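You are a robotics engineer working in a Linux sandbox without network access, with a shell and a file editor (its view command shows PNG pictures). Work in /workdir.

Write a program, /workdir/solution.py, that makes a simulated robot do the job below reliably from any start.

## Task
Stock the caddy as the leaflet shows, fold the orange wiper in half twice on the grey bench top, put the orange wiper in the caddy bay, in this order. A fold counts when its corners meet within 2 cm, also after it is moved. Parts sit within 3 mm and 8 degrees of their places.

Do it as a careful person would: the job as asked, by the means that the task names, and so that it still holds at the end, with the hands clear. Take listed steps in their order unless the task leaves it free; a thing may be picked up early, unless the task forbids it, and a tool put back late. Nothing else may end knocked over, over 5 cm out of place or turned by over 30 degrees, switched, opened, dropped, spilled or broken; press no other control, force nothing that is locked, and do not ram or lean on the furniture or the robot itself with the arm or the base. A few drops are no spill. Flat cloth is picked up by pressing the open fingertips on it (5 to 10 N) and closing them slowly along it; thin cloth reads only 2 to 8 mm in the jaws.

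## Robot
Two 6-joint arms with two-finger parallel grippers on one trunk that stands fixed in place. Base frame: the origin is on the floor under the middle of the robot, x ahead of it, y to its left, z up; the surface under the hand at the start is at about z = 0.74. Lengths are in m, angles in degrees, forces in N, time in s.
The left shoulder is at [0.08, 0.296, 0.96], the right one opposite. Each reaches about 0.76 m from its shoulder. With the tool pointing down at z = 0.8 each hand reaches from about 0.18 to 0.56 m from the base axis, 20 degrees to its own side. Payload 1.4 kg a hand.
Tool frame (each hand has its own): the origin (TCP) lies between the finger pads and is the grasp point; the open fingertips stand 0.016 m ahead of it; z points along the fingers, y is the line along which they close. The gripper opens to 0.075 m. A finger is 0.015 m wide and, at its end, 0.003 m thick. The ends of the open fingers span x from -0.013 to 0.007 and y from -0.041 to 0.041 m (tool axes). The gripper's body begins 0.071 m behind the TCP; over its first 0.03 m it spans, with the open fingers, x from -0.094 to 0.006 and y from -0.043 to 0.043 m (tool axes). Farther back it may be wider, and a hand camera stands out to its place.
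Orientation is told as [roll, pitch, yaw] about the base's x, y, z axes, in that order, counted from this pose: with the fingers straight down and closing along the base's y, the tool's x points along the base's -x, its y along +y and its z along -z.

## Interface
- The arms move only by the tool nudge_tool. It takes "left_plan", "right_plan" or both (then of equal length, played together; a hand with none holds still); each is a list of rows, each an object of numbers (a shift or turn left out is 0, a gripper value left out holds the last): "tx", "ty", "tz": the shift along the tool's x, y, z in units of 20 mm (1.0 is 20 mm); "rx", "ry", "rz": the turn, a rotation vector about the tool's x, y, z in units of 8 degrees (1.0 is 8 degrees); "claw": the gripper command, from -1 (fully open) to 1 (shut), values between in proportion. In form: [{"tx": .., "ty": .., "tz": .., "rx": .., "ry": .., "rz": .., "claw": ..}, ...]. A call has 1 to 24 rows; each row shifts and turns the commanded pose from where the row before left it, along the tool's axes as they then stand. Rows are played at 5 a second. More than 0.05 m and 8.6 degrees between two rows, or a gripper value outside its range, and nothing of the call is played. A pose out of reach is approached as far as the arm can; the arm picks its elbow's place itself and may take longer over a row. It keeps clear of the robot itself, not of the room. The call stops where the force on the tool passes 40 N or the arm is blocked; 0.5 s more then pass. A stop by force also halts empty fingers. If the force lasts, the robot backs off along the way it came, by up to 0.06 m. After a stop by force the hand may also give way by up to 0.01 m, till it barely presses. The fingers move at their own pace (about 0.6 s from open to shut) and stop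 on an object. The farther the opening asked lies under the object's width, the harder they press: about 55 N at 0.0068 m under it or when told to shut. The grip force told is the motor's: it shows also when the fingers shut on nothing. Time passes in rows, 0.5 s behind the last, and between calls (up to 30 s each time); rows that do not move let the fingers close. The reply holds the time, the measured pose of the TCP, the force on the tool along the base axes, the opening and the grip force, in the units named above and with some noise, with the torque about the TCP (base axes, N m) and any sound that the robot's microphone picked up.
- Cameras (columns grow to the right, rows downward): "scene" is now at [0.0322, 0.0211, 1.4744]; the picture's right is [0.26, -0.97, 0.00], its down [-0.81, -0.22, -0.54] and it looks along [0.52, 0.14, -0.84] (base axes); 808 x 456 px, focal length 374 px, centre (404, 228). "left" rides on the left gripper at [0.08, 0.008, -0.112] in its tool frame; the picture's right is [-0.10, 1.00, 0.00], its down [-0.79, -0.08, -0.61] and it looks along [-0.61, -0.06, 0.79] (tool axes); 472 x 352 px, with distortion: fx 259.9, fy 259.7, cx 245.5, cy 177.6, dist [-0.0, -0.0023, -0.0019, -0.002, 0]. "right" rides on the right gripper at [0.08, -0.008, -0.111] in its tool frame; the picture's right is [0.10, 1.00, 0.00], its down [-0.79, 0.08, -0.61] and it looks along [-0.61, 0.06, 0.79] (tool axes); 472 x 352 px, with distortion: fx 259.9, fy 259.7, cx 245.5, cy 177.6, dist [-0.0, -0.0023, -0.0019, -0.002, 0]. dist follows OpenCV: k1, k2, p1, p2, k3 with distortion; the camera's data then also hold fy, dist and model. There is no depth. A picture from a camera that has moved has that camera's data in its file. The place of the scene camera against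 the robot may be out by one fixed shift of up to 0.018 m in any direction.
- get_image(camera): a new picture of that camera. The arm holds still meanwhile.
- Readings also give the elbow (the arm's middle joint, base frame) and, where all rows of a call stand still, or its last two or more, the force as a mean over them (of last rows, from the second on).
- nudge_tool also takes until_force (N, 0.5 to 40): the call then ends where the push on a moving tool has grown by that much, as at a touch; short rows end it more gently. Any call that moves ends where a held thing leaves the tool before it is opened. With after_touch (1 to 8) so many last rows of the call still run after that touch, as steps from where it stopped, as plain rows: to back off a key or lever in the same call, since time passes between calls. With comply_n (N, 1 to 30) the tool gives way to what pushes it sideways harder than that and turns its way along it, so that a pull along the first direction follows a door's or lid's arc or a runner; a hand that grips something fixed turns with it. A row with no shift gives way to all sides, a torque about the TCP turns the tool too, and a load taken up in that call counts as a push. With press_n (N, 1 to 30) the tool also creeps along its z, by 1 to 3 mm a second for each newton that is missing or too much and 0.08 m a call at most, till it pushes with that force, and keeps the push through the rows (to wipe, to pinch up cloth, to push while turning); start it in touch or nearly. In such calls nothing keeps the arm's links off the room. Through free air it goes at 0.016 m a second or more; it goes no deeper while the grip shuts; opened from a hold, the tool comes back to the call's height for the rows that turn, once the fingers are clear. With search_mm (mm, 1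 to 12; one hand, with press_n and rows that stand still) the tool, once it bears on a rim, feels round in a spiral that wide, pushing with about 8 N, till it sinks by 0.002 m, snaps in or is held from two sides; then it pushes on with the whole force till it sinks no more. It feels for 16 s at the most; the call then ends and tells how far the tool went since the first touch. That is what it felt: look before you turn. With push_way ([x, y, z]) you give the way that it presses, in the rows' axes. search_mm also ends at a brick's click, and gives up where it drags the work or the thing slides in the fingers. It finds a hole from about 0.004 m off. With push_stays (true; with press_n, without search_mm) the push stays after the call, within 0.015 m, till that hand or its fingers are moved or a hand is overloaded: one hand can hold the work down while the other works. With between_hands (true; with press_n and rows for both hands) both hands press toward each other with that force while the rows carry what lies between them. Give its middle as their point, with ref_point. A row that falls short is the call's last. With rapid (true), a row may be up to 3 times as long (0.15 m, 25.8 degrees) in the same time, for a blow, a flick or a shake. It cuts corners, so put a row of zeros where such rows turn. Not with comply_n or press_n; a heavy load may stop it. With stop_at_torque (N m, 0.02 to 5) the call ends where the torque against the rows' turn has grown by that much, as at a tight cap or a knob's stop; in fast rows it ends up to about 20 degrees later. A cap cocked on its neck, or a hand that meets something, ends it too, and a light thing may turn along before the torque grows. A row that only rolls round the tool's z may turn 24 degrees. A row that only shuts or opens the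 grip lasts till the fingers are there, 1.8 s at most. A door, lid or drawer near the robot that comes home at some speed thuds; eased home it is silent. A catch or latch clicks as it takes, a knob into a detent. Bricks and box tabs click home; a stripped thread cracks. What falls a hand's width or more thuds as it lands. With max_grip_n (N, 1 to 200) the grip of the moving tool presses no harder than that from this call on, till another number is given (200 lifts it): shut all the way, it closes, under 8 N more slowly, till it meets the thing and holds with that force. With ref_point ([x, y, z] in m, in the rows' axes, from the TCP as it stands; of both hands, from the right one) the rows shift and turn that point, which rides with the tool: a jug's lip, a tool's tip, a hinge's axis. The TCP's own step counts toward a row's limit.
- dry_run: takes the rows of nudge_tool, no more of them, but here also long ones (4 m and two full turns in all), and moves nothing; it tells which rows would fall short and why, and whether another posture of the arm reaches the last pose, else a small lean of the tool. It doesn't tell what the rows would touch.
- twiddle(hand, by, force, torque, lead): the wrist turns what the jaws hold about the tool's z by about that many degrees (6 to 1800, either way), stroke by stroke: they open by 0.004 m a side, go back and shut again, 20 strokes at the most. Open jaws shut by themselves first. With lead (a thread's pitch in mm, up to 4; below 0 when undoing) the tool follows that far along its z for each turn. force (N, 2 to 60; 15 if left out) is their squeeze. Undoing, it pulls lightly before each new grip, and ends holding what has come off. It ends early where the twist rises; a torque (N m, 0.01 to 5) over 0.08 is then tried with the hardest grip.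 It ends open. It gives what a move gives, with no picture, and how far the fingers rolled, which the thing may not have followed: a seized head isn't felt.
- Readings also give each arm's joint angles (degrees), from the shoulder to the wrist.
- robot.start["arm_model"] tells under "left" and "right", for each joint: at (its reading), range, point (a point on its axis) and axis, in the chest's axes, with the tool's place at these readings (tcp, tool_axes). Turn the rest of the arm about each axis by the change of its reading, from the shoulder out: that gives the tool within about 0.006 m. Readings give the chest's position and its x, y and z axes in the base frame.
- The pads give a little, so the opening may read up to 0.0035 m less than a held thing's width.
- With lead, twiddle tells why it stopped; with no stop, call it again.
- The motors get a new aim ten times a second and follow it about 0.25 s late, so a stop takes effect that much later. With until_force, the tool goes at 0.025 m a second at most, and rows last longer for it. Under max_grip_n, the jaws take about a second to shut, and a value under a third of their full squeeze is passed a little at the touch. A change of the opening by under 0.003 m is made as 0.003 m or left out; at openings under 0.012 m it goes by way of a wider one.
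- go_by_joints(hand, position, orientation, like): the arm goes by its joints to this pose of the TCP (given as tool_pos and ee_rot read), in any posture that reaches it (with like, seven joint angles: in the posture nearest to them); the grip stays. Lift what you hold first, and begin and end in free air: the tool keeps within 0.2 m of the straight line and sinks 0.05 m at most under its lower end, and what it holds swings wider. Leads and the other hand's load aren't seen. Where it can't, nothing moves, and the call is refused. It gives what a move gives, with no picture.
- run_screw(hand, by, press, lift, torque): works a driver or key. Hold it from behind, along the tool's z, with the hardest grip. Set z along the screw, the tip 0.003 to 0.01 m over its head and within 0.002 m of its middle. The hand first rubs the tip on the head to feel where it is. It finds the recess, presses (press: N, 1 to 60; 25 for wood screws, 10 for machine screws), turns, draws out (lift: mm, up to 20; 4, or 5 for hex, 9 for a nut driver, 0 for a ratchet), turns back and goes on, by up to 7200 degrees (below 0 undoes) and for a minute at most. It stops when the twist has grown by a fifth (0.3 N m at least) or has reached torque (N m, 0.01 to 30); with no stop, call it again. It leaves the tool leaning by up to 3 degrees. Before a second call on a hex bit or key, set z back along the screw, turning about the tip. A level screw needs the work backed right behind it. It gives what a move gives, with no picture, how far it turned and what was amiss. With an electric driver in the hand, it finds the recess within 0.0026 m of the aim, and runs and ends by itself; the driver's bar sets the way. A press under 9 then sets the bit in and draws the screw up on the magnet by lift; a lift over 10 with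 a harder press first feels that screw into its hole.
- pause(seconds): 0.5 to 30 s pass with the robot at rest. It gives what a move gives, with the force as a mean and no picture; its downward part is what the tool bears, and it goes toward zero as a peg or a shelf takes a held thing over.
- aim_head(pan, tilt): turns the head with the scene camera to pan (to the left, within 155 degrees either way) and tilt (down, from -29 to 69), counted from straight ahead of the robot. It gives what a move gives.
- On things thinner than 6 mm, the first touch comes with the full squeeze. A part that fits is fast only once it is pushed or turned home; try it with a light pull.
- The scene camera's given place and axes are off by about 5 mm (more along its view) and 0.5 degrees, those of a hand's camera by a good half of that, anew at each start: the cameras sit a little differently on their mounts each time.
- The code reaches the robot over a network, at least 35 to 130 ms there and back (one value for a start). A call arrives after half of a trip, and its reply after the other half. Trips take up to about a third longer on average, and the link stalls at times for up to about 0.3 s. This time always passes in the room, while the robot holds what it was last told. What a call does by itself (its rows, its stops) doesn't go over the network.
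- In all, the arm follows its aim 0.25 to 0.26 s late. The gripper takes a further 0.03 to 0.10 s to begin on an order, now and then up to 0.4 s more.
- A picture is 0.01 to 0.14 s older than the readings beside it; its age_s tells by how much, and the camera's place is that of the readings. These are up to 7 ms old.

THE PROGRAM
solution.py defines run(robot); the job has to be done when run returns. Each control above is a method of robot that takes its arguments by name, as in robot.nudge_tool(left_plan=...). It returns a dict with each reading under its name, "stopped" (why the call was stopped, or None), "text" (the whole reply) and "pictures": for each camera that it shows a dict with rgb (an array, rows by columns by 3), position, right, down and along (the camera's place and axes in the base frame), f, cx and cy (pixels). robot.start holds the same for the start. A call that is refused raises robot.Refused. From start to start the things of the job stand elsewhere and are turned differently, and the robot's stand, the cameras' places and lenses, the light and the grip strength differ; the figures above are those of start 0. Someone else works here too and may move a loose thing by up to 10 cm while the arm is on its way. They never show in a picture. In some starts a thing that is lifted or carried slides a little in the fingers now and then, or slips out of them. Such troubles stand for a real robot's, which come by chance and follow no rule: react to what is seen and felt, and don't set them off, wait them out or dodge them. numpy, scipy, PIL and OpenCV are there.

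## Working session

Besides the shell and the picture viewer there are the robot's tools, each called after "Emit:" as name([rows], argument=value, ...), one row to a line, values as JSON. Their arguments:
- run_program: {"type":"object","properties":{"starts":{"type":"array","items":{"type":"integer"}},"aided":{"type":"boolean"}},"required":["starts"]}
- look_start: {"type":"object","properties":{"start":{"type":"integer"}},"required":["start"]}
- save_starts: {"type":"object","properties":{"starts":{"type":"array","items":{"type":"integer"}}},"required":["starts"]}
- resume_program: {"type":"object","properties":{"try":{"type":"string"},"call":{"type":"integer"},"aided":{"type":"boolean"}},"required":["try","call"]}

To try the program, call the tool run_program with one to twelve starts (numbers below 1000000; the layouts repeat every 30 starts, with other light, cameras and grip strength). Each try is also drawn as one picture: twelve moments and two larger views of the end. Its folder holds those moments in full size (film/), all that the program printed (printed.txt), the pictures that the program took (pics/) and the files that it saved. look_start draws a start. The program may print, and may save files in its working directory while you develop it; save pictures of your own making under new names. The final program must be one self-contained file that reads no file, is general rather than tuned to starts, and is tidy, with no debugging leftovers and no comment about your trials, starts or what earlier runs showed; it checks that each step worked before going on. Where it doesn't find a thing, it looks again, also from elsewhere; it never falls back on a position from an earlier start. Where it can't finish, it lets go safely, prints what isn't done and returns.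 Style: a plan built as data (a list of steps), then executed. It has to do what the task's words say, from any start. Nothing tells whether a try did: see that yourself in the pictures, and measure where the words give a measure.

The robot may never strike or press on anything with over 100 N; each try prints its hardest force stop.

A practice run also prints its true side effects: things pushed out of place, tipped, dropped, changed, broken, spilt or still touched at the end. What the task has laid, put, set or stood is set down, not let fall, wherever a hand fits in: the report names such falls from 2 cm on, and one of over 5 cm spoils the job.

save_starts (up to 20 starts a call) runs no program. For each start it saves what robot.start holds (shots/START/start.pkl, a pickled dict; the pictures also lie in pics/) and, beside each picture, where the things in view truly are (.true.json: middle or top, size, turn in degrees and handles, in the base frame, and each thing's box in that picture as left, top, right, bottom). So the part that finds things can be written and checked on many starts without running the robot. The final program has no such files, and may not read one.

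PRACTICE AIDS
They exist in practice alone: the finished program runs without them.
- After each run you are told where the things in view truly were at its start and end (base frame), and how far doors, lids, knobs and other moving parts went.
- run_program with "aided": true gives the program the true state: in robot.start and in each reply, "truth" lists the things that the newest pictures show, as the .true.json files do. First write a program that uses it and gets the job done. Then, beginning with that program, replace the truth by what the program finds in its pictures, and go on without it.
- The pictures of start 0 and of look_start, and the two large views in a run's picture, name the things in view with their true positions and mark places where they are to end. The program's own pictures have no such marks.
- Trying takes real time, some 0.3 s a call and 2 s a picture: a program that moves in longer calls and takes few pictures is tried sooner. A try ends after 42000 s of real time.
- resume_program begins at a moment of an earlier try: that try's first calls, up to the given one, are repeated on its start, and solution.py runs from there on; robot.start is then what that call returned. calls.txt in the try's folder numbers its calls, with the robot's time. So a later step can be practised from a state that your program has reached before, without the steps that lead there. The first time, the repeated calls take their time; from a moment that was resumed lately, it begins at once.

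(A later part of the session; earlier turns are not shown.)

```bash
cd /workdir/dev; cat src/10_arm.py
```

```text
# ---------------------------------------------------------------- the arms

SIDE = {"left": 1.0, "right": -1.0}
SHOULDER_OUT, UPPER_ARM, FOREARM, WRIST, HAND, TCP_ASIDE = 0.02, 0.264, 0.2522, 0.074, 0.1666, 0.044
FOREARM_BEND = np.radians(13.76)
JOINT_RANGE = np.array([[-148, 173], [-88, 118], [2, 175], [-88, 88], [2, 178], [-118, 118]], float)
PLAY = 0.16
# For each joint: the angle that its friction makes it trail by, and its stiffness in N m per radian.
FRICTION = np.array([0.22, 0.68, 0.52, 0.25, 0.24, 0.28])
STIFFNESS = np.array([80.0, 80.0, 80.0, 11.0, 11.0, 10.0])
FULL_OPENING = 0.075
FINGER_END = np.array([0.0, 0.0, 0.016])
CAMERA_PLACE = np.array([0.08, 0.0, -0.112])
# A finger from its tip up: z, the x of its sloping edge, its thickness.
FINGER_SHAPE = [(0.014, -0.010, 0.003), (0.005, -0.018, 0.004), (-0.005, -0.027, 0.005), (-0.015, -0.036, 0.007),
                (-0.027, -0.047, 0.012), (-0.040, -0.060, 0.017), (-0.057, -0.090, 0.023)]


def arm_root(hand):
    return np.array([0.06, 0.3 * SIDE[hand], 0.96])


def solve_arm(hand, points, axes):
    """Joint angles for tool points and axes, and the length that the arm has to spare."""
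    side = SIDE[hand]
    tool_x, tool_z = axes[..., :, 0], axes[..., :, 2]
    wrist = points - TCP_ASIDE * tool_x - HAND * tool_z - arm_root(hand)
    swing = heading_of(wrist)
    out, across = level(swing), level(swing + 90)
    pitch = np.arctan2((tool_z * out).sum(-1), tool_z[..., 2] + 0 * swing) % (2 * np.pi)
    far = (wrist * out).sum(-1) - WRIST * np.sin(pitch) - SHOULDER_OUT
    high = wrist[..., 2] - WRIST * np.cos(pitch)
    span = np.hypot(far, high)
    bend = np.arccos(np.clip((span**2 - UPPER_ARM**2 - FOREARM**2) / (2 * UPPER_ARM * FOREARM), -1, 1))
    shoulder = np.arctan2(far, high) - np.arctan2(FOREARM * np.sin(bend), UPPER_ARM + FOREARM * np.cos(bend))
    elbow = bend + FOREARM_BEND
    rest_x = np.cos(pitch)[..., None] * out - np.sin(pitch)[..., None] * UP
    twist = np.arctan2((np.cross(rest_x, tool_x) * tool_z).sum(-1), (rest_x * tool_x).sum(-1))
    sideways = np.pi / 2 + side * np.arcsin(np.clip((tool_z * across).sum(-1), -1, 1))
    angles = [-side * np.radians(swing), shoulder, elbow, pitch - shoulder - elbow, sideways, -side * twist]
    return np.degrees(np.stack(angles, -1)), UPPER_ARM + FOREARM - span


def in_reach(hand, points, axes, spare=0.012, room=4.0):
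    angles, left_over = solve_arm(hand, points, axes)
    inside = (angles > JOINT_RANGE[:, 0] + room) & (angles < JOINT_RANGE[:, 1] - room)
    return inside.all(-1) & (left_over > spare)


def joints_at(hand, pose):
    return solve_arm(hand, pose[:3, 3], pose[:3, :3])[0]


def arm_points(hand, angles):
    """The shoulder, the elbow and the two wrist points at these joint angles."""
    out = level(-SIDE[hand] * angles[..., :1])
    pitches = np.cumsum(np.radians(angles[..., 1:4]), -1) - [0, FOREARM_BEND, 0]
    links = (np.sin(pitches)[..., None] * out + np.cos(pitches)[..., None] * UP) * [[UPPER_ARM], [FOREARM], [WRIST]]
    return np.cumsum(np.concatenate([arm_root(hand) + SHOULDER_OUT * out, links], -2), -2)


def pose_at(hand, angles):
    side = SIDE[hand]
    points = arm_points(hand, angles)
    sideways, twist = np.radians(angles[4:])
    along, across = unit(points[3] - points[2]), level(90 - side * angles[0])
    tool_z = np.sin(sideways) * along - side * np.cos(sideways) * across
    rest_x = np.cross(across, along)
    tool_x = np.cos(twist) * rest_x - side * np.sin(twist) * np.cross(tool_z, rest_x)
    axes = np.stack([tool_x, np.cross(tool_z, tool_x), tool_z], 1)
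    return pose_of(points[3] + HAND * tool_z + TCP_ASIDE * tool_x, axes)


def hand_balls(hand, opening):
    """Balls that fill the hand, in the tool's frame: rows of x, y, z and radius."""
    balls = []
    for z, far_x, thick in FINGER_SHAPE:
        for x in np.linspace(0.007 - thick / 2, far_x + thick / 2, 2 + int((0.007 - far_x) / 0.014)):
            balls += [(x, side * (opening + thick) / 2, z, thick / 2) for side in (-1, 1)]
    balls += [(x, y, -0.076, 0.014) for x in (-0.082, -0.044, -0.006) for y in (-0.034, -0.011, 0.011, 0.034)]
    balls += [(-TCP_ASIDE, 0, z, 0.032) for z in (-0.11, -0.14, -0.17)]
    balls += [(x, 0.004 * SIDE[hand], -0.118, 0.008) for x in (0.005, 0.025, 0.045, 0.06)]
    return np.array(balls + [(0.084, 0.008 * SIDE[hand], -0.117, 0.019)])


def lowest_of(pose):
    """The height of the open hand's lowest point."""
    balls = hand_balls("left", FULL_OPENING)
    return (carry(pose, balls[:, :3])[:, 2] - balls[:, 3]).min()


def reading_error(hand, read, errors, slack=0.0):
    """The motion that takes a pose as read to the real one.

    errors holds six joint offsets and the small motion by which the arm's root is off; slack is
    where the first joint stands in its play. The other joints sag under the arm's weight.
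    """
    angles = joints_at(hand, read)
    points = arm_points(hand, angles)
    out = (points - points[0]) @ level(-SIDE[hand] * angles[0])
    sag = [slack, 0.45 * out[1:].sum(), 0, 3.8 * (out[3] - out[2]), -0.2 * np.tanh((angles[4] - 90) / 15), 0]
    root = pose_of(arm_root(hand))
    real = root @ small_motion(errors[6:]) @ between(root, pose_at(hand, angles + errors[:6] + sag))
    return real @ np.linalg.inv(pose_at(hand, angles))


def give_under(hand, angles, force):
    """By how much the joints give way when the fingertips press with a force."""
    tips = [carry(pose_at(hand, angles + turn), FINGER_END) for turn in np.r_[np.zeros((1, 6)), 0.01 * np.eye(6)]]
    return np.degrees((tips[1:] - tips[0]) @ force / np.radians(0.01) / STIFFNESS)


@dataclass
class Arm:
    """What is known of one arm: its readings, its fitted errors and how it is commanded.

    The command lies beyond the aimed joint angles by lag, which overcomes the joints' friction.
    """

    hand: str
    errors: np.ndarray = field(default_factory=lambda: np.zeros(12))
    camera_error: np.ndarray = field(default_factory=lambda: np.eye(4))
    lag: np.ndarray = field(default_factory=lambda: np.zeros(6))
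    aim: np.ndarray = None
    command: np.ndarray = None
    read: np.ndarray = None
    angles: np.ndarray = None
    force: np.ndarray = None
    opening: float = FULL_OPENING
    slack: float = 0.0

    def take(self, reply, way=()):
        """Take over the readings after the arm has come along a way of joint angles."""
        roll, pitch, yaw = reply[f"{self.hand}_ee_rot"]
        self.read = tool_pose(reply[f"{self.hand}_tool_pos"], yaw, -pitch, roll)
        angles = joints_at(self.hand, self.read)
        if self.angles is not None:
            between_ends = [each[0] for each in way if abs(each[0] - angles[0]) > 0.5]
            for change in np.diff([self.angles[0], *between_ends, angles[0]]):
                self.slack = np.clip(self.slack - change, -PLAY, PLAY)
        self.angles = angles
        self.force = np.array(reply.get(f"{self.hand}_mean force", reply[f"{self.hand}_contact_force"]))
        self.opening = reply[f"{self.hand}_opening"]

    def rebase(self, lag):
        """Reckon the command anew from the readings."""
        self.aim, self.lag = self.angles, lag
        self.command = pose_at(self.hand, self.angles + lag)

    def steps(self, poses, forces):
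        """For each pose as read: the aim, the lag and the command that presses with a force."""
        aim, lag = self.aim, self.lag
        for pose, force in zip(poses, forces):
            before, aim = aim, joints_at(self.hand, pose)
            lag = np.clip(lag + 10 * (aim - before), np.minimum(lag, -FRICTION), np.maximum(lag, FRICTION))
            give = 0 if force is None else give_under(self.hand, aim, force)
            yield aim, lag, pose_at(self.hand, aim + lag + give)

    def error_at(self, read):
        return reading_error(self.hand, read, self.errors, self.slack)

    def as_read(self, real):
        read = real
        for _ in range(3):
            read = np.linalg.solve(self.error_at(read), real)
        return read

    @property
    def pose(self):
        return self.error_at(self.read) @ self.read

    @property
    def point(self):
        return self.pose[:3, 3]

    @property
    def balls(self):
        return balls_at(self.hand, self.pose, self.opening)


def claw_for(opening):
    return float(np.clip(1 - 2 * opening / FULL_OPENING, -1, 1))


def row_between(start, end):
    six = six_of(between(start, end))
    values = np.r_[six[:3] / 0.02, np.degrees(six[3:]) / 8]
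    return dict(zip(("tx", "ty", "tz", "rx", "ry", "rz"), values.tolist()))


def spread(starts, goals, step, turn):
    """Equally many evenly spaced poses for several hands, from their starts to their goals."""
    gaps = np.array([gap(start, goal) for start, goal in zip(starts, goals)])
    count = max(1, int(np.ceil((gaps / [step, turn]).max() - 1e-6)))
    return [[blend(start, goal, (k + 1) / count) for k in range(count)] for start, goal in zip(starts, goals)]


class Rig:
    """The robot, moved and read in corrected poses."""

    def __init__(self, robot):
        self.robot = robot
        self.arms = {hand: Arm(hand) for hand in SIDE}
        self.scene_error = np.eye(4)
        self.take(robot.start)
        for arm in self.arms.values():
            arm.rebase(arm.lag)

    def take(self, reply, ways=None):
        for hand, arm in self.arms.items():
            arm.take(reply, (ways or {}).get(hand, ()))
        return reply

    def play(self, ways, openings=None, forces=None, rest=0, **options):
        """Take hands through equally many poses as read; tells why it stopped, if it did.

        openings and forces hold, for some of the hands, one value for each pose.
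        """
        openings, forces = openings or {}, forces or {}
        steps = {hand: list(self.arms[hand].steps(way, forces.get(hand, [None] * len(way)))) for hand, way in ways.items()}
        plans, lasts = {hand: [] for hand in ways}, [self.arms[hand].command for hand in ways]
        for index, commands in enumerate(zip(*([command for _, _, command in each] for each in steps.values()))):
            for hand, last, poses in zip(ways, lasts, spread(lasts, commands, 0.049, 8.5)):
                jaws = {"claw": claw_for(openings[hand][index])} if hand in openings else {}
                plans[hand] += [{**row_between(*pair), **jaws} for pair in zip([last] + poses, poses)]
            lasts = commands
        before = {hand: self.arms[hand].angles for hand in ways}
        total = len(next(iter(plans.values()))) + rest
        for part in np.array_split(np.arange(total), -(-total // 24)):
            rows = {f"{hand}_plan": [(plan + [{}] * rest)[k] for k in part] for hand, plan in plans.items()}
            reply = self.robot.nudge_tool(**rows, **options)
            stopped = reply["stopped"] or ("out of reach" if "out of reach" in reply["text"] else None)
            if stopped:
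                break
        self.take(reply, {hand: [aim for aim, _, _ in each] for hand, each in steps.items() if not stopped})
        for hand, each in steps.items():
            arm = self.arms[hand]
            arm.aim, arm.lag, arm.command = each[-1]
            dbg_move(self, hand, reply, options)  #dbg
            if stopped:
                arm.rebase(np.zeros(6))
            elif hand not in forces:
                moved = (np.abs(arm.angles - before[hand]) > 0.1) & (np.abs(arm.lag) >= FRICTION)
                lag = np.clip(joints_at(hand, arm.command) - arm.angles, -1.6 * FRICTION, 1.6 * FRICTION)
                arm.rebase(lag + 0.25 * moved * (np.sign(arm.lag) * FRICTION - lag))
        return stopped

    def glide(self, ways, step=0.038, jaws=None, **options):
        """Take hands through equally many poses as read, in steps of a length; jaws tells their openings."""
        fine = {hand: [pose_at(hand, self.arms[hand].aim)] for hand in ways}
        for goals in zip(*ways.values()):
            for hand, poses in zip(ways, spread([each[-1] for each in fine.values()], goals, step, min(7.0, 400 * step))):
                fine[hand] += poses
        openings = {hand: [opening] * len(fine[hand]) for hand, opening in (jaws or {}).items()}
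        return self.play({hand: poses[1:] for hand, poses in fine.items()}, openings, **options)

    def move(self, ways, **options):
        return self.glide({hand: [self.arms[hand].as_read(pose) for pose in way] for hand, way in ways.items()},
                          **options)

    def shift(self, shifts, **options):
        return self.move({hand: [shifted(self.arms[hand].pose, by)] for hand, by in shifts.items()}, **options)

    def settle(self, poses, within=0.001, tries=3, **options):
        """Move hands to poses, and again where they have come to rest beside them."""
        for _ in range(tries):
            off = {hand: [pose] for hand, pose in poses.items()
                   if (np.array(gap(self.arms[hand].pose, pose)) > (within, 0.7)).any()}
            if off:
                halves = {hand: [blend(self.arms[hand].pose, way[0], 0.6)] + way for hand, way in off.items()}
                self.move(halves, **options)

    def press(self, ways, forces, openings=None, **options):
        """Take hands through poses in touch with something, one row each, while they press with forces."""
        return self.play({hand: [self.arms[hand].as_read(pose) for pose in way] for hand, way in ways.items()},
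                         openings, forces, **options)

    def swing(self, goals, **options):
        """Take hands to poses by turning their joints evenly, never sinking below both ends."""
        ways = {}
        for hand, goal in goals.items():
            arm = self.arms[hand]
            last = arm.as_read(goal)
            way = [pose_at(hand, arm.aim + share * (joints_at(hand, last) - arm.aim)) for share in (0.25, 0.5, 0.75)]
            floor = min(lowest_of(arm.read), lowest_of(last))
            ways[hand] = [shifted(pose, UP * max(0, floor - lowest_of(pose))) for pose in way] + [last]
        return self.glide(ways, **options)

    def look(self, camera):
        view = View(self.robot.get_image(camera=camera)["pictures"][camera])
        if camera == "scene":
            view.pose = view.given @ self.scene_error
        else:
            arm = self.arms[camera]
            view.read, view.slack, view.tool, view.opening = arm.read, arm.slack, arm.pose, arm.opening
            view.pose = arm.error_at(arm.read) @ view.given @ arm.camera_error
        view.arms_in_view = [arm.balls for hand, arm in self.arms.items() if hand != camera]
        dbg_view(self, camera, view)  #dbg
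        return view

    def look_round(self):
        return [self.look(camera) for camera in ("scene", *SIDE)]
```

```bash
cd /workdir/dev; python3 build.py dev >/dev/null; python3 - <<'E'
import re
s=open('tu.py').read()
i=s.index('def crop')
s=s[:i]+'''def crop(v,part,marks=True,w=200,h=420,others=()):
    pts,n=part_outline(part,v); uv=v.project(pts)
    c=uv.mean(0); z=min(6,(h-20)/(np.ptp(uv,axis=0).max()+24))
    up=unit(np.diff(v.project(part.foot+np.outer([0,.05],part.axis)),axis=0)[0]); A=np.array([[-up[1],up[0]],[-up[0],-up[1]]])*z
    Mx=np.c_[A,np.array([w/2,h/2])-A@c]; im=cv2.warpAffine(v.rgb,Mx,(w,h),flags=cv2.INTER_CUBIC).clip(0,255).astype('uint8')[...,::-1].copy()
    for p,col in ([(part,(0,255,0))] if marks else [])+[(o,(255,0,255)) for o in others]:
        for q in v.project(part_outline(p,v)[0])@A.T+Mx[:,2]: cv2.circle(im,(int(round(q[0])),int(round(q[1]))),1,col,-1)
        toward,side,_=across_view(p.foot,p.axis,v.eye,.03)
        for hh,r in zip(p.kind.heights[2:],p.kind.radii[2:]):
            q=v.project(p.foot+hh*p.axis+r*toward)@A.T+Mx[:,2]; cv2.circle(im,(int(round(q[0])),int(round(q[1]))),1,(255,255,0),-1)
    return im
KN={k.name.split()[0]:k for k in KINDS}
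def V(run,n): return load_view(glob.glob(f'../runs/{run}/v{n:03d}_*.pkl')[0])
'''
open('tu.py','w').write(s)
E
cat > r1.py <<'E'
from tu import *
run='136_start25'
ims=[]
for n in (17,36,37,38,41,42):
    v=V(run,n); M=to_mine(run,v.truth); k=KN['oil' if n<39 else 'spirit']; p=true_part(k,v.truth,M)
    im=np.ascontiguousarray(v.rgb.astype('uint8')[...,::-1]).copy()
    im=cv2.resize(im,None,fx=1.4,fy=1.4,interpolation=cv2.INTER_CUBIC)
    for q in v.project(part_outline(p,v)[0]): cv2.circle(im,tuple(np.round((q+.5)*1.4-.5).astype(int).tolist()),1,(0,255,0),-1)
    ims.append(np.ascontiguousarray(im[::-1,::-1])); print(n,v.truth[k.name],np.round(M[:3,3],4), np.round(carry(np.linalg.inv(v.tool),p.foot),4), np.round(np.degrees(np.arccos(-v.tool[2,2]))))
mont(ims,'/workdir/view/v.png',3,1)
E
python3 r1.py
```

```text
17 {'name': 'oil bottle', 'centre': [0.507, 0.265, 0.784], 'size': [0.03, 0.03, 0.088], 'yaw': -85.0, 'tilt': 0, 'foot_top_z': [0.74, 0.828]} [-0.0003 -0.0014  0.    ] [-0.0064 -0.0005  0.1451] 0.0
36 {'name': 'oil bottle', 'centre': [0.47, 0.129, 0.897], 'size': [0.03, 0.03, 0.088], 'yaw': -103.0, 'tilt': 2, 'foot_top_z': [0.852, 0.941]} [-0.0003 -0.0014  0.    ] [ 0.0003 -0.0004  0.051 ] 2.0
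37 {'name': 'oil bottle', 'centre': [0.47, 0.129, 0.813], 'size': [0.03, 0.03, 0.088], 'yaw': -103.0, 'tilt': 1, 'foot_top_z': [0.769, 0.858]} [-0.0003 -0.0014  0.    ] [-0.0012  0.0008  0.0504] 0.0
38 {'name': 'oil bottle', 'centre': [0.471, 0.128, 0.788], 'size': [0.03, 0.03, 0.088], 'yaw': -103.0, 'tilt': 0, 'foot_top_z': [0.744, 0.832]} [-0.0003 -0.0014  0.    ] [0.0106 0.0008 0.1414] 3.0
41 {'name': 'spirit bottle', 'centre': [0.469, 0.093, 0.889], 'size': [0.028, 0.028, 0.075], 'yaw': -123.0, 'tilt': 0, 'foot_top_z': [0.851, 0.926]} [-0.0003 -0.0014  0.    ] [0.0009 0.0005 0.0504] 5.0
42 {'name': 'spirit bottle', 'centre': [0.471, 0.087, 0.808], 'size': [0.028, 0.028, 0.075], 'yaw': -112.0, 'tilt': 0, 'foot_top_z': [0.77, 0.846]} [-0.0003 -0.0014  0.    ] [0.0017 0.0009 0.0502] 5.0
```

View /workdir/view/v.png

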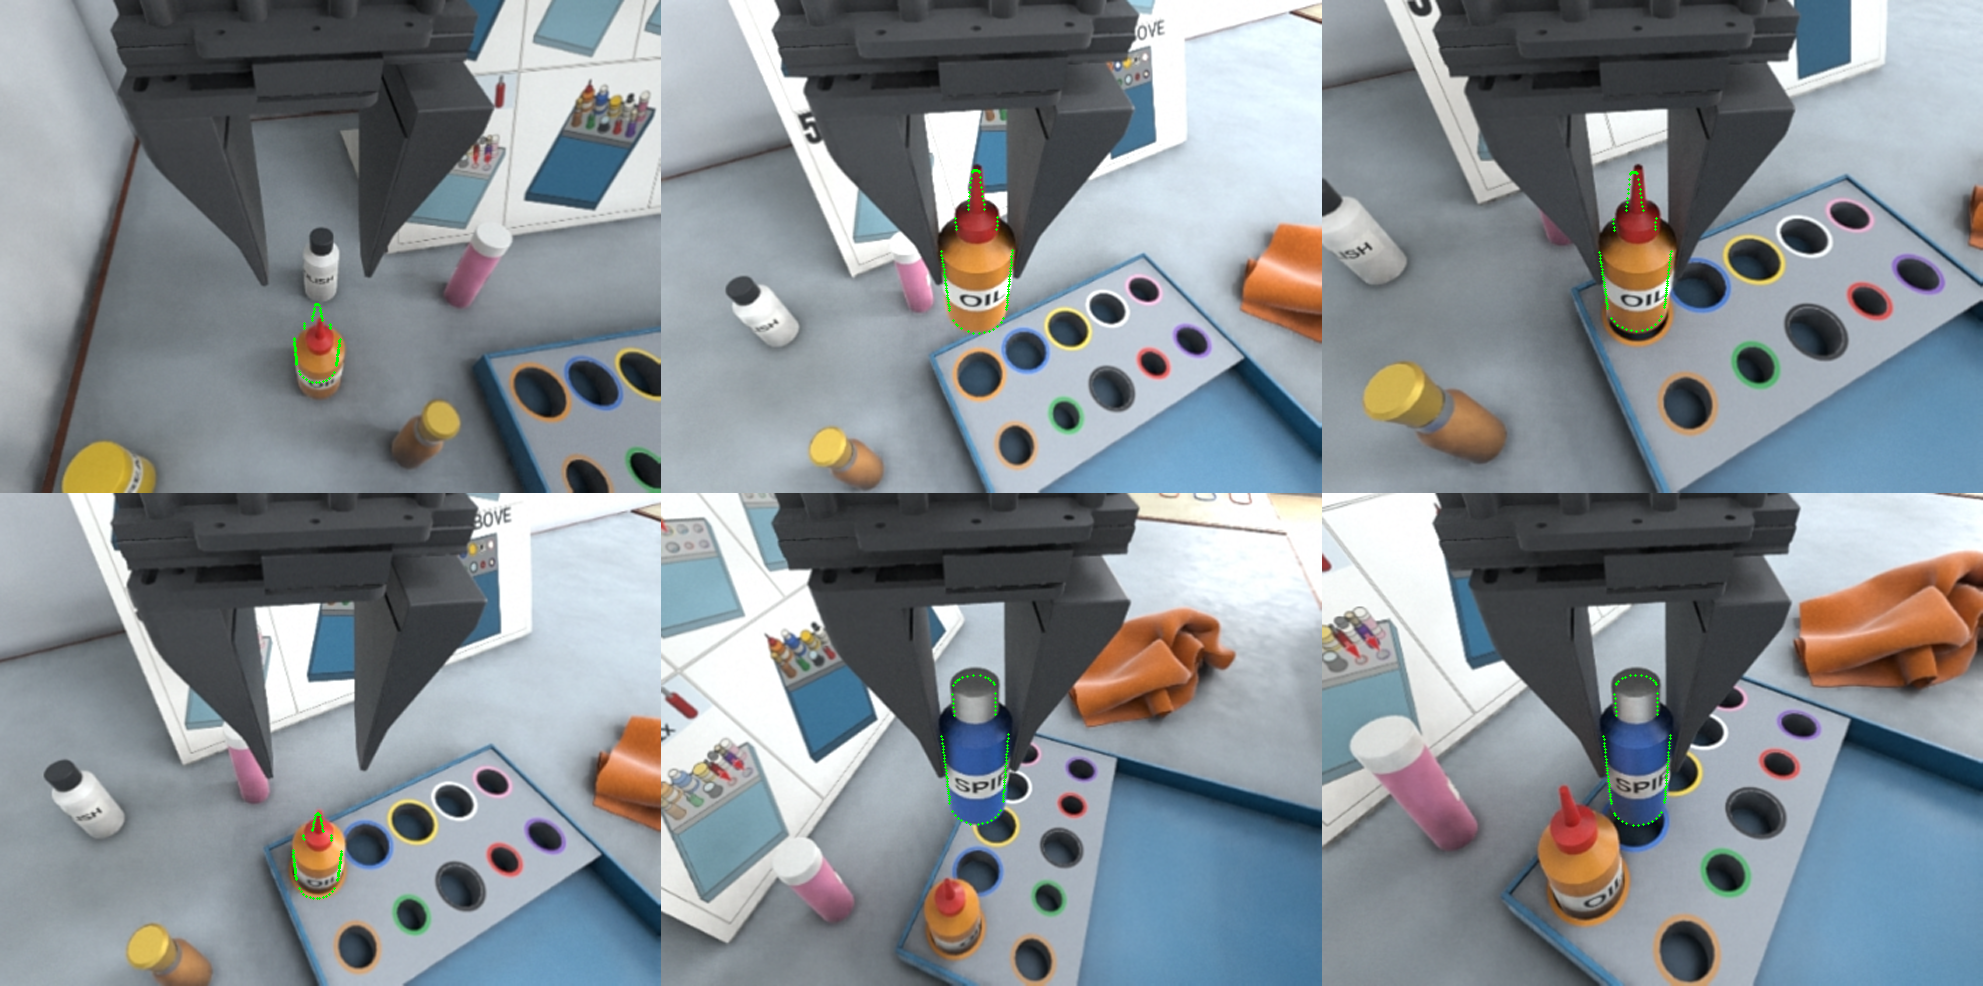

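```bash
cd /workdir/dev; python3 - <<'E'
import json,glob,collections
S=collections.defaultdict(set)
for f in glob.glob('../shots/*/pics/000_scene.true.json'):
    d=json.load(open(f)); d=d if isinstance(d,list) else d.get('things',d)
    for t in d:
        if 'size' in t: S[t['name']].add(tuple(t['size']))
for k,v in S.items():
    if len(v)<4: print(k,v)
E
grep -h ' grip ' ../runs/136_*/log.txt | cut -d']' -f2- | sort | cut -c1-70 | head -50; grep -E '^c(3[5-9]|4[0-5]) ' ../runs/136_start25/moves.txt | cut -c1-330
```

```text
oil bottle {(0.03, 0.03, 0.088)}
spirit bottle {(0.028, 0.028, 0.075)}
grease pot {(0.029, 0.029, 0.049)}
polish bottle {(0.026, 0.026, 0.069)}
swab tube {(0.023, 0.023, 0.08)}
brass brush {(0.02, 0.02, 0.082)}
go gauge {(0.016, 0.016, 0.065)}
loupe {(0.024, 0.024, 0.042)}
no-go gauge {(0.016, 0.016, 0.065)}
bristle brush {(0.02, 0.02, 0.082)}
grey bench top {(1.18, 0.68)}
caddy bay {(0.192, 0.192)}
care caddy {(0.2, 0.3, 0.024)}
leaflet {(0.42, 0.193, 0.265)}
 grip grease pot 0.026 0.028 [ 3.3 -3.5 -0. ]
 grip grease pot 0.026 0.0281 [ 1.6  2.9 -0.6]
 grip oil bottle 0.028 0.029 [-0.4 -0.2 -1.2]
 grip oil bottle 0.028 0.029 [-0.9 -0.1  1. ]
 grip oil bottle 0.028 0.029 [-1.6 -1.2 -2. ]
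 grip oil bottle 0.028 0.029 [-3.  -0.2 -1. ]
 grip oil bottle 0.028 0.0291 [-0.2  1.   0.2]
 grip oil bottle 0.028 0.0292 [-0.1  1.3  0.9]
 grip oil bottle 0.028 0.0292 [-0.8  0.2 -0.9]
 grip oil bottle 0.028 0.0292 [-1.1 -0.9 -1.9]
 grip oil bottle 0.028 0.0292 [0.8 3.  1. ]
 grip oil bottle 0.028 0.0293 [ 0.4 -0.3 -2.2]
 grip oil bottle 0.028 0.0293 [ 1.1 -0.1  0.1]
 grip oil bottle 0.028 0.0293 [-0.7  0.5 -0.5]
 grip oil bottle 0.028 0.0293 [-1.3 -0.  -1.2]
 grip oil bottle 0.028 0.0293 [-1.4  0.6 -1.4]
 grip oil bottle 0.028 0.0294 [-2.6 -0.6 -1.8]
 grip oil bottle 0.028 0.0295 [ 0.9  0.3 -0.1]
 grip spirit bottle 0.015 0.0161 [0.  2.6 6.7]
 grip spirit bottle 0.015 0.0161 [0.9 1.6 1.1]
 grip spirit bottle 0.026 0.0269 [-1.3 -0.8 -0.5]
 grip spirit bottle 0.026 0.027 [-0.4  0.3 -0.2]
 grip spirit bottle 0.026 0.027 [-1.1  0.5 -0.2]
 grip spirit bottle 0.026 0.0271 [ 0.2 -0.6 -0.4]
 grip spirit bottle 0.026 0.0271 [ 0.4  0.5 -0.1]
 grip spirit bottle 0.026 0.0272 [-0.1  0.5 -0.1]
 grip spirit bottle 0.026 0.0272 [-1.2 -1.6  1.3]
 grip spirit bottle 0.026 0.0273 [ 0.1 -1.2 -1.5]
 grip spirit bottle 0.026 0.0273 [ 0.4 -0.5 -1. ]
 grip spirit bottle 0.026 0.0273 [ 0.6  0.  -1.7]
c36 t66.4 left at [0.5004 0.2507 0.9001] off [ -1.5 -14.    5.2] [-0.81 -6.38 11.19 -6.77 -6.42  2.31] F [-0.1  0.3  0.9] open 0.04 {} None ['left hand out of reach, approached as far as the arm can: row 8 (row 8: joint 4 at its end (1 is at the shoulder); short by 0.02 m and 5.0 degrees)']
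c37 t67.3 left at [0.4975 0.2573 0.8963] off [-4.3 -7.7  1.8] [-2.05 -5.93 11.52 -6.3  -8.43 -0.76] F [-2.3 -0.1 -1.9] open 0.04 {} None ['left hand out of reach, approached as far as the arm can: row 1 (row 1: joint 4 at its end (1 is at the shoulder); short by 0.009 m and 3.0 degrees)']
c38 t69.0 left at [0.5002 0.2669 0.8851] off [-1.9  2.6 -9.6] [-0.37 -2.98  8.13 -4.97 -0.26 -0.49] F [ 2.2 -0.6  0.1] open 0.04 {} None []
c40 t70.5 left at [0.4902 0.2676 0.8206] off [-4.9 -0.2  0.1] [-0.   -1.46  2.78 -1.2  -0.2  -0.03] F [-3.2  0.4 -1.6] open 0.04 {} None []
c42 t71.9 left at [0.5126 0.2643 0.7928] off [ 7.4 -1.5  2.9] [ 0.25  0.24 -1.5  -0.21  0.31 -0.06] F [ 0.  -0.1  0.1] open 0.04 {} None []
c43 t72.9 left at [0.5056 0.2631 0.7905] off [ 0.7 -0.3  0.9] [-0.07 -0.11 -0.04 -0.03 -0.24  0.13] F [ 0.4  0.1 -0.6] open 0.04 {} None []
c44 t75.0 left at [0.5062 0.2634 0.7922] off [0.6 0.4 1.7] [-0.01  0.11 -0.61  0.5   0.19  0.19] F [-0.55  0.07 -0.02] open 0.0292 {'max_grip_n': 20.0} None []
c45 t76.7 left at [0.5062 0.2672 0.8768] off [  1.6   1.3 -17.7] [ -0.12  -7.19  18.31 -11.79   0.18   0.06] F [ 3.   0.3 -1.2] open 0.0292 {} None ['left hand out of reach, approached as far as the arm can: row 5 (row 5: joint 4 at its end (1 is at the shoulder); short by 0.013 m and 0.0 degrees)']
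```

```bash
cd /workdir/dev; cat src/30_deck.py
```

```text
# ---------------------------------------------------------------- finding the caddy

BENCH_CHART = Chart((0.10, -0.62), (0.90, 0.62), 0.002)


def bench_colour(view):
    """The colour of the bare bench, which takes up most of what is grey in the work area."""
    pixels = np.moveaxis(np.mgrid[:view.rgb.shape[1]:6, :view.rgb.shape[0]:6], 0, -1)
    on_bench = box_distance(view.on_plane(pixels, BENCH_Z)[..., :2], (0.25, -0.4), (0.7, 0.42)) < 0
    colours = view.sample(pixels)[on_bench if on_bench.sum() > 200 else ...].reshape(-1, 3)
    colours = colours[colours.sum(1) > 0.5 * np.percentile(colours.sum(1), 70)]
    strength = np.linalg.norm(tint(colours), axis=1)
    return np.median(colours[strength <= max(0.17, np.percentile(strength, 10))], 0)


def blueness(view):
    tints = tint(view.rgb) - tint(bench_colour(view))
    return tints @ np.float32([-0.8, 0.2, 0.6])


def caddy_outline(caddy, eye):
    """Points along the caddy's outline as seen from the eye, and outward directions."""
    points, outward = [], []
    for axis in (0, 1):
        for sign in (-1, 1):
            local = np.zeros((30, 3))
            local[:, axis] = sign * CADDY_HALF[axis]
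            local[:, 1 - axis] = np.linspace(-0.9, 0.9, 30) * CADDY_HALF[1 - axis]
            side, normal = carry(caddy, local), sign * caddy[:3, axis]
            side[:, 2] = np.where((eye - side) @ normal > 0, BENCH_Z, DECK_Z)
            points.append(side)
            outward.append(np.tile(normal, (30, 1)))
    return np.concatenate(points), np.concatenate(outward)


def outline_marks(view, caddy, blue, reach):
    """Where the caddy's outline is seen: points in its frame, their pixels and normals."""
    points, outward = caddy_outline(caddy, view.eye)
    pixels, normals = image_normals(view, points, np.cross(UP, outward))
    normals *= np.sign(((view.project(points + 1e-3 * outward) - pixels) * normals).sum(1, keepdims=True))
    steps = np.arange(-reach, reach + 0.1, 0.5)
    inner, outer = (view.sample(pixels[:, None] + (steps + aside)[:, None] * normals[:, None], blue)
                    for aside in (-0.75, 0.75))
    offsets, strength, found = peaks(inner - outer, steps)
    found &= strength > 0.04
    return carry(np.linalg.inv(caddy), points[found]), (pixels + offsets[:, None] * normals)[found], normals[found]


def find_caddy(view):
    """The caddy's pose from a scene picture, or None."""
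    blue = blueness(view)
    pixels = view.project(BENCH_CHART.points(BAY_Z))
    mask = (view.sample(pixels, blurred(blue, 1.0)) > 0.2) & view.inside(pixels)
    bay = largest_patch(ndimage.binary_opening(mask, np.ones((15, 15))))
    if bay.sum() * BENCH_CHART.cell**2 < 0.025:
        return None
    middle, _, heading = cv2.minAreaRect(BENCH_CHART.place(np.argwhere(bay)).astype(np.float32))
    heading = (heading + 45) % 90 - 45
    guess = np.r_[middle - BAY_MIDDLE[0] * level(heading)[:2], heading]
    for reach in (8, 5, 3, 2):
        points, seen, normals = outline_marks(view, caddy_pose(*guess), blue, reach)
        if len(points) < 50:
            return None
        guess = least_squares(lambda v: ((view.project(carry(caddy_pose(*v), points)) - seen) * normals).sum(1),
                              guess, loss="cauchy", f_scale=reach / 4, x_scale=[0.01, 0.01, 1]).x
    return caddy_pose(*guess)


def ring_samples(count):
    """Points round the deck's coloured rings in the caddy's frame, outward directions, hues."""
    rings = [kind for kind in KINDS if kind.paint not in ("white", "black")]
    around = level(np.arange(count) * 360 / count)
    points = np.concatenate([kind.socket + kind.ring * around for kind in rings])
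    return points, np.tile(around, (len(rings), 1)), np.repeat([PAINTS[kind.paint] for kind in rings], count, 0)


def search_deck(view, camera, reach):
    """A rough pose of the camera in the caddy's frame, from a guess that may be far off."""
    points, _, colours = ring_samples(16)
    tints = tint(blurred(view.rgb, 1.0))
    ridges = blurred(tints, 1.0) - blurred(tints, 4.0)
    border = 4 * reach
    maps = {colour: np.pad(np.clip(ridges @ unit(tint(colour)).astype(np.float32), -0.03, 0.08), border)
            for colour in set(map(tuple, colours))}
    sight = carry(np.linalg.inv(camera), points.mean(0))
    best = (-np.inf, camera, None)
    for turn in np.radians(np.arange(-9, 10, 3)):
        for nearer in (-0.04, 0.0, 0.04):
            trial = camera @ small_motion(np.r_[sight * nearer, unit(sight) * turn])
            pixels = np.round(view.project(points, trial)).astype(int)
            votes = np.zeros((2 * reach + 1,) * 2, np.float32)
            for colour, (u, v) in zip(colours, np.maximum(pixels + border - reach, 0)):
                window = maps[tuple(colour)][v:v + 2 * reach + 1, u:u + 2 * reach + 1]
                if window.shape == votes.shape:
                    votes += window
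            if votes.max() > best[0]:
                v, u = np.unravel_index(votes.argmax(), votes.shape)
                best = (votes.max(), trial, pixels + [u - reach, v - reach])
    _, camera, pixels = best
    fit = least_squares(lambda six: np.r_[(view.project(points, camera @ small_motion(six)) - pixels).ravel(),
                                          six[:3] / 0.002], np.zeros(6))
    return camera @ small_motion(fit.x)


def ring_marks(view, camera, points, outward, colours, reach):
    """The middle of each ring's coloured line, looked for across where it is expected."""
    pixels, normals = image_normals(view, points, np.cross(UP, outward), camera)
    half_width = np.abs(((view.project(points + 0.0014 * outward, camera) - pixels) * normals).sum(1))
    steps = np.arange(-reach, reach + 0.1, 0.5)
    hues = unit(colours - colours.mean(1, keepdims=True))

    def strength(aside):
        places = pixels[:, None] + (steps + aside[:, None])[..., None] * normals[:, None]
        return (view.sample(places) * hues[:, None]).sum(-1)

    line = sum(strength(k * half_width / 2) for k in (-1, 0, 1)) / 3
    flanks = strength(-half_width - 1.8), strength(half_width + 1.8)
    offsets, height, found = peaks(line - sum(flanks) / 2, steps)
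    nearest = np.abs(steps - offsets[:, None]).argmin(1)
    uneven = np.abs(flanks[0] - flanks[1])[np.arange(len(nearest)), nearest]
    found &= (height > 5) & (uneven < 0.9 * height) & view.inside(pixels, 6)
    return pixels + offsets[:, None] * normals, normals, found


@dataclass
class Sighting:
    """A camera's pose in the caddy's frame, and the covariance of its six errors."""

    view: View
    camera: np.ndarray
    spread: np.ndarray
    marks: int

    @property
    def caddy(self):
        return self.view.pose @ np.linalg.inv(self.camera)


def sight_deck(view, caddy, search=0, hidden=None):
    """Fit the deck's rings to a hand camera's picture; None if too little of them is seen."""
    camera = between(caddy, view.pose)
    if search:
        camera = search_deck(view, camera, search)
    points, outward, colours = ring_samples(32)
    if hidden is not None:
        free = ~hidden(carry(view.pose @ np.linalg.inv(camera), points))
        points, outward, colours = points[free], outward[free], colours[free]
    trust = np.repeat([1 / 0.05, 1 / 0.2], 3)
    six = np.zeros(6)
    for reach in (5, 4, 3, 2, 1.5):
        if len(points) < 30:
            return None
        seen, normals, found = ring_marks(view, camera @ small_motion(six), points, outward, colours, reach)

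        def misses(trial):
            pixels = view.project(points[found], camera @ small_motion(trial))
            return np.r_[((pixels - seen[found]) * normals[found]).sum(1), trial * trust]

        fit = least_squares(misses, six, loss="cauchy", f_scale=reach / 4)
        six = fit.x
    marks = int((np.abs(fit.fun[:-6]) < 0.7).sum())
    if marks < max(30, 0.35 * view.inside(view.project(points, camera), 6).sum()):
        return None
    return Sighting(view, camera @ small_motion(six), np.linalg.inv(fit.jac.T @ fit.jac), marks)


# ---------------------------------------------------------------- calibration

FINGERTIPS = np.array([[0.005, -0.0385, 0.015], [0.005, 0.0385, 0.015]])


def seen_fingertips(views):
    """Pixels of the open fingertips: they stay dark while all else changes between pictures."""
    view = views[0]
    grey = np.sort([each.rgb.mean(-1) for each in views], 0)[-2]
    tips = []
    for guess in view.project(carry(view.read, FINGERTIPS), view.given):
        corner = np.round(guess).astype(int) - (22, 25)
        window = cv2.resize(grey[corner[1]:corner[1] + 55, corner[0]:corner[0] + 45], None, fx=4, fy=4)
        dark, bright = np.percentile(window, [3, 50])
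        rows, columns = np.nonzero(largest_patch(window < dark + 0.45 * (bright - dark)))
        end = rows < rows.min() + 10
        tip = corner + (np.array([columns[end].mean(), rows.min()]) + 0.5) / 4 - 0.5
        tips.append(tip if np.linalg.norm(tip - guess) < 20 else guess)
    return np.array(tips)


def fit_arms(rig, sightings, caddy):
    """Fit both arms' errors and the caddy's pose to sightings of the deck; returns that pose."""
    usual = np.r_[np.zeros(9), np.radians([0, -0.9, 0]), np.zeros(6)]
    spread = np.r_[0.3, 0.5, 0.5, 3, 2, 3, [0.02] * 3, np.radians([0.2, 0.4, 0.01]), [0.003] * 3, np.radians([0.25] * 3)]
    wobble = np.diag(np.repeat([0.0005, np.radians(0.08)], 3) ** 2)
    weights = {hand: [np.linalg.inv(np.linalg.cholesky(each.spread + wobble)) for each in group]
               for hand, group in sightings.items()}
    tips = {hand: seen_fingertips([each.view for each in group]) for hand, group in sightings.items()}
    dbg_save('tips', tips=tips)  #dbg

    def unpack(values):
        errors = dict(zip(sightings, usual + values[3:].reshape(-1, len(usual)) * spread))
        return caddy @ caddy_pose(*(values[:3] * [0.012, 0.012, 0.5])), errors

    def misses(values):
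        place, errors = unpack(values)
        terms = [values]
        for hand, group in sightings.items():
            of_arm, mount = errors[hand][:12], small_motion(errors[hand][12:])
            for each, weight in zip(group, weights[hand]):
                camera = reading_error(hand, each.view.read, of_arm, each.view.slack) @ each.view.given @ mount
                terms.append(weight @ six_of(between(place @ each.camera, camera)))
            view = group[0].view
            pixels = view.project(carry(view.read, FINGERTIPS), view.given @ mount)
            terms.append((pixels - tips[hand]).ravel() / 0.8)
            # The readings are nearly true for an upright hand straight ahead of its shoulder.
            ahead = tool_pose(arm_root(hand) + [0.3, 0, -0.08], 0, 0)
            terms.append(((reading_error(hand, ahead, of_arm) @ ahead - ahead)[:3, 3] - [-0.002, 0, 0.001]) / 0.002)
        return np.concatenate(terms)

    fit = least_squares(misses, np.zeros(3 + len(usual) * len(sightings)), max_nfev=8)
    fit = least_squares(misses, fit.x, loss="soft_l1", f_scale=2.0, max_nfev=6)
    place, errors = unpack(fit.x)
    dbg('cal', round(np.sqrt(np.mean(fit.fun**2)), 2), place[:2, 3], round(heading_of(place[:3, 0]), 2), {h: np.round(np.r_[e[:6], e[6:9] * 1e3, np.degrees(e[9:11]), e[12:15] * 1e3, np.degrees(e[15:])], 1).tolist() for h, e in errors.items()})  #dbg
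    for hand, values in errors.items():
        rig.arms[hand].errors, rig.arms[hand].camera_error = values[:12], small_motion(values[12:])
    return place


def fit_scene_camera(view, caddy, seen_caddy):
    """The correction that makes the scene camera see the caddy where the hands found it."""
    points, seen, normals = outline_marks(view, seen_caddy, blueness(view), 2)
    points = carry(caddy, points)
    spread = np.repeat([0.009, np.radians(0.3)], 3)

    def misses(values):
        pixels = view.project(points, view.given @ small_motion(values * spread))
        return np.r_[((pixels - seen) * normals).sum(1) / 1.5, values]

    return small_motion(least_squares(misses, np.zeros(6), loss="soft_l1").x * spread)


def park_pose(hand):
    return tool_pose([0.28, 0.33 * SIDE[hand], 1.15], 0, 55)


def viewpoints(room, hand, target):
    """Tool poses, well clear of everything, from which the hand's camera sees a point from close by."""
    twist, lean, roll, distance, aside = np.array(list(product(
        range(-100, 101, 20), range(-15, 76, 15), (-40, -20, 0, 20, 40), np.arange(0.18, 0.4, 0.05), (-0.25, 0, 0.25)))).T
    axes = tool_axes(heading_of(target - arm_root(hand)) + twist, lean, roll)
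    sights = unit(np.einsum("nij,jn->ni", axes, [0 * aside - 0.36, aside, 0 * aside + 0.93]))
    points = target - distance[:, None] * sights - axes @ CAMERA_PLACE
    fits = in_reach(hand, points, axes, spare=0.025, room=12) & (sights[:, 2] < -0.55) & (points[:, 2] > BENCH_Z + 0.135)
    points, axes, distance = points[fits], axes[fits], distance[fits]
    middles, radii = balls = arm_balls(hand, points, axes, FULL_OPENING)
    free = ((replace(room, parts={}).clearance(balls) > 0.05) & ((middles[..., 2] - radii).min(1) > BENCH_Z + 0.125)
            & (balls_apart(balls, balls_at(other(hand), park_pose(other(hand)))) > 0.07))
    free &= distance <= max([0.29, *np.sort(distance[free])[:45]])
    return np.array([pose_of(point, each) for point, each in zip(points[free], axes[free])])


def deck_viewpoints(room, hand, count=11):
    """Viewpoints of the deck in postures as unlike as can be."""
    poses = viewpoints(room, hand, carry(room.caddy, [0.096, 0.0, DECK_Z]))
    angles = solve_arm(hand, poses[:, :3, 3], poses[:, :3, :3])[0] * [2, 1.5, 1, 1.3, 1.3, 0.7]
    apart = cdist(angles, angles)
    chosen = [apart.sum(1).argmin()]
    while len(chosen) < count:
        chosen.append(apart[chosen].min(0).argmax())
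    return poses[sorted(chosen, key=lambda k: angles[k, 5])]


def calibrate(rig, room):
    """Show the deck to both hands' cameras and fit the arms; returns the caddy's pose."""
    sightings = {}
    for hand in SIDE:
        sightings[hand] = []
        for pose in deck_viewpoints(room, hand):
            travel(rig, room, {hand: pose}, height=BENCH_Z + 0.2, rest=1)
            sighting = sight_deck(rig.look(hand), room.caddy, search=50)
            if sighting and sighting.marks > 100:
                sightings[hand].append(sighting)
        travel(rig, room, {hand: park_pose(hand)}, height=BENCH_Z + 0.2)
        if len(sightings[hand]) < 6:
            raise Trouble(f"the {hand} hand's camera does not find the caddy's deck")
    return fit_arms(rig, sightings, room.caddy)
```

```bash
cd /workdir/dev; python3 - <<'E'
s=open('src/25_things.py').read()
a=s.index('def body('); b=s.index('@dataclass\nclass Part')
s=s[:a]+'''def body(paint, radius, height):
    return (0, radius - 2.5, None), (4, radius, paint), (height, radius, paint)


def brush(handle, bristles):
    return body(handle, 10, 49) + ((55, 7, handle), (63, 6.7, None), (81, 8, bristles), (82, 7, bristles),
                                   (82, 0, bristles))


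def gauge(paint):
    return body(paint, 8, 45) + ((48, 5, paint), (48, 2.6, paint), (65, 2.6, None), (65, 0, None))


KINDS = [
    Kind("oil bottle", 2, 0, 0, 0.0168, body("orange", 15, 52) + (
        (61, 8, "orange"), (69, 8, "red"), (71, 3, "red"), (88, 1.2, "red"), (88, 0, "red")), (22, 43)),
    Kind("spirit bottle", 2, 0, 1, 0.0158, body("blue", 14, 54) + (
        (62, 8, "blue"), (75, 8, "white"), (75, 0, "white")), (22, 43)),
    Kind("grease pot", 2, 0, 2, 0.0158, body("yellow", 14, 39) + (
        (39, 14.5, "yellow"), (49, 14.5, "yellow"), (49, 0, "yellow")), (19, 37)),
    Kind("polish bottle", 3, 0, 3, 0.0147, body("white", 13, 49) + (
        (56, 8, "white"), (69, 8, "black"), (69, 0, "black")), (24, 40)),
    Kind("swab tube", 3, 0, 4, 0.0127, body("pink", 11, 70) + (
        (70, 11.5, "pink"), (80, 11.5, "white"), (80, 0, "white")), (28, 55)),
    Kind("brass brush", 4, 1, 0, 0.0117, brush("brown", "gold")),
    Kind("go gauge", 4, 1, 1, 0.0097, gauge("green")),
    Kind("loupe", 4, 1, 2, 0.0137, body("black", 12, 42) + ((42, 10, "black"), (42, 0, "lens"))),
    Kind("no-go gauge", 5, 1, 3, 0.0097, gauge("red")),
    Kind("bristle brush", 5, 1, 4, 0.0118, brush("purple", "beige")),
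]


'''+s[b:]
open('src/25_things.py','w').write(s)
E
python3 build.py dev >/dev/null
cat > r2.py <<'E'
# catalogue of hand views with true parts
from tu import *
rows=[]
for run in sorted(glob.glob('../runs/136_*')):
    run=run.split('/')[-1]; prev={}
    for f in sorted(glob.glob(f'../runs/{run}/v*_left.pkl')):
        v=load_view(f); M=to_mine(run,v.truth)
        mv=six_of(between(v.read,v.given))
        for k in KINDS:
            t=v.truth.get(k.name)
            if not t: continue
            p=true_part(k,v.truth,M); d=np.linalg.norm(p.middle-v.eye)
            if v.inside(v.project(np.array([p.foot,p.foot+k.length*UP])),15).all():
                steep=np.degrees(np.arcsin((v.eye-p.middle)[2]/d))
                rows.append((run,int(f[-12:-9]),k.name,d,steep,t['tilt'],t['foot_top_z'][0],mv))
pickle.dump(rows,open('cat136.pkl','wb'))
import collections
for k in KINDS:
    r=[x for x in rows if x[2]==k.name and x[5]==0]
    print(k.name,len(r),np.round(np.percentile([x[3] for x in r],[0,10,50]),3),np.round(np.percentile([x[4] for x in r],[0,10,50])))
for run in sorted({x[0] for x in rows}):
    m={x[1]:x[7] for x in rows if x[0]==run}; med=np.median(list(m.values()),0)
    print(run,len(m),[(n,np.round(1e3*np.linalg.norm((x-med)[:3]),1)) for n,x in m.items() if np.linalg.norm((x-med)[:3])>0.0012])
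E
python3 r2.py | sed 's/np.float64//g'
```

```text
oil bottle 378 [0.129 0.159 0.327] [ 6. 25. 40.]
spirit bottle 209 [0.145 0.228 0.345] [11. 23. 36.]
grease pot 450 [0.152 0.252 0.348] [10. 28. 39.]
polish bottle 366 [0.157 0.271 0.305] [14. 28. 44.]
swab tube 400 [0.162 0.263 0.316] [ 5. 23. 43.]
brass brush 386 [0.15  0.242 0.326] [12. 33. 46.]
go gauge 300 [0.164 0.259 0.288] [24. 40. 60.]
loupe 404 [0.224 0.273 0.33 ] [11. 29. 45.]
no-go gauge 277 [0.161 0.251 0.283] [20. 38. 60.]
bristle brush 313 [0.153 0.255 0.297] [13. 38. 55.]
136_start0 64 [(24, (2.5)), (50, (1.9))]
136_start1 79 [(7, (2.2))]
136_start10 64 []
136_start15 69 [(18, (1.3))]
136_start2 67 []
136_start22 69 []
136_start25 72 []
136_start3 60 []
136_start4 79 [(58, (1.5))]
136_start5 63 []
136_start6 67 []
136_start7 42 []
```

```bash
cd /workdir/dev; cat > r3.py <<'E'
from tu import *
rows=pickle.load(open('cat136.pkl','rb'))
ims=[]
for k in KINDS:
    r=sorted([x for x in rows if x[2]==k.name and x[5]==0 and 20<x[4]<55 and x[6]<0.7405],key=lambda x:x[3]+x[4]*0.002)
    used=set();n=0
    for x in r:
        if x[0] in used: continue
        v=V(x[0],x[1]); p=true_part(k,v.truth,to_mine(x[0],v.truth))
        hid=cover(v,[])
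        if hid(part_outline(p,v)[0]).mean()>0.05: continue
        q,share=fit_part(v,p,hid,lambda e: np.r_[(e.foot[2]-0.74)/0.0008,e.axis[:2]/0.005,(e.foot-p.foot)[:2]/0.003])
        if share<0.5: continue
        used.add(x[0]); n+=1
        im=crop(v,q,w=200,h=480); cv2.putText(im,f'{x[3]:.2f} {x[4]:.0f} {share:.2f}',(2,12),0,0.45,(0,255,255),1); ims.append(im)
        print(k.name,x[:2],np.round(1e3*(q.foot-p.foot),1),round(share,2))
        if n==2: break
mont(ims,'/workdir/view/v.png',10,1)
E
python3 r3.py
```

```text
oil bottle ('136_start2', 7) [-0.7 -0.5  1. ] 0.85
oil bottle ('136_start10', 6) [1.1 0.7 0.4] 0.76
spirit bottle ('136_start5', 65) [0.6 0.5 0.4] 0.52
spirit bottle ('136_start4', 12) [-0.5 -0.7 -0.4] 0.77
grease pot ('136_start2', 59) [ 0.  -1.5  0.7] 0.87
grease pot ('136_start3', 46) [-1.2  0.6  1.4] 0.94
polish bottle ('136_start15', 69) [-2.  -1.7  1.2] 0.82
polish bottle ('136_start1', 78) [-0.3 -0.4  1.1] 0.95
swab tube ('136_start4', 9) [-0.6  1.8  0.8] 0.75
swab tube ('136_start25', 43) [-1.3 -0.6  1.3] 0.97
brass brush ('136_start0', 13) [2.9 0.9 1. ] 0.86
brass brush ('136_start15', 6) [0.1 0.4 0.1] 0.79
go gauge ('136_start4', 12) [ 0.6 -0.1 -0.8] 0.9
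go gauge ('136_start5', 47) [ 1.8  0.6 -0.2] 0.67
loupe ('136_start5', 9) [-0.5  0.  -0.9] 0.88
loupe ('136_start7', 5) [-0.1 -0.1 -0.5] 0.81
no-go gauge ('136_start15', 69) [ 0.8  0.6 -0.9] 0.79
no-go gauge ('136_start3', 6) [-0.1 -0.9  0.6] 0.87
bristle brush ('136_start5', 44) [ 1.1 -0.   0.3] 0.76
bristle brush ('136_start22', 28) [-1.2 -0.3  0.1] 0.76
```

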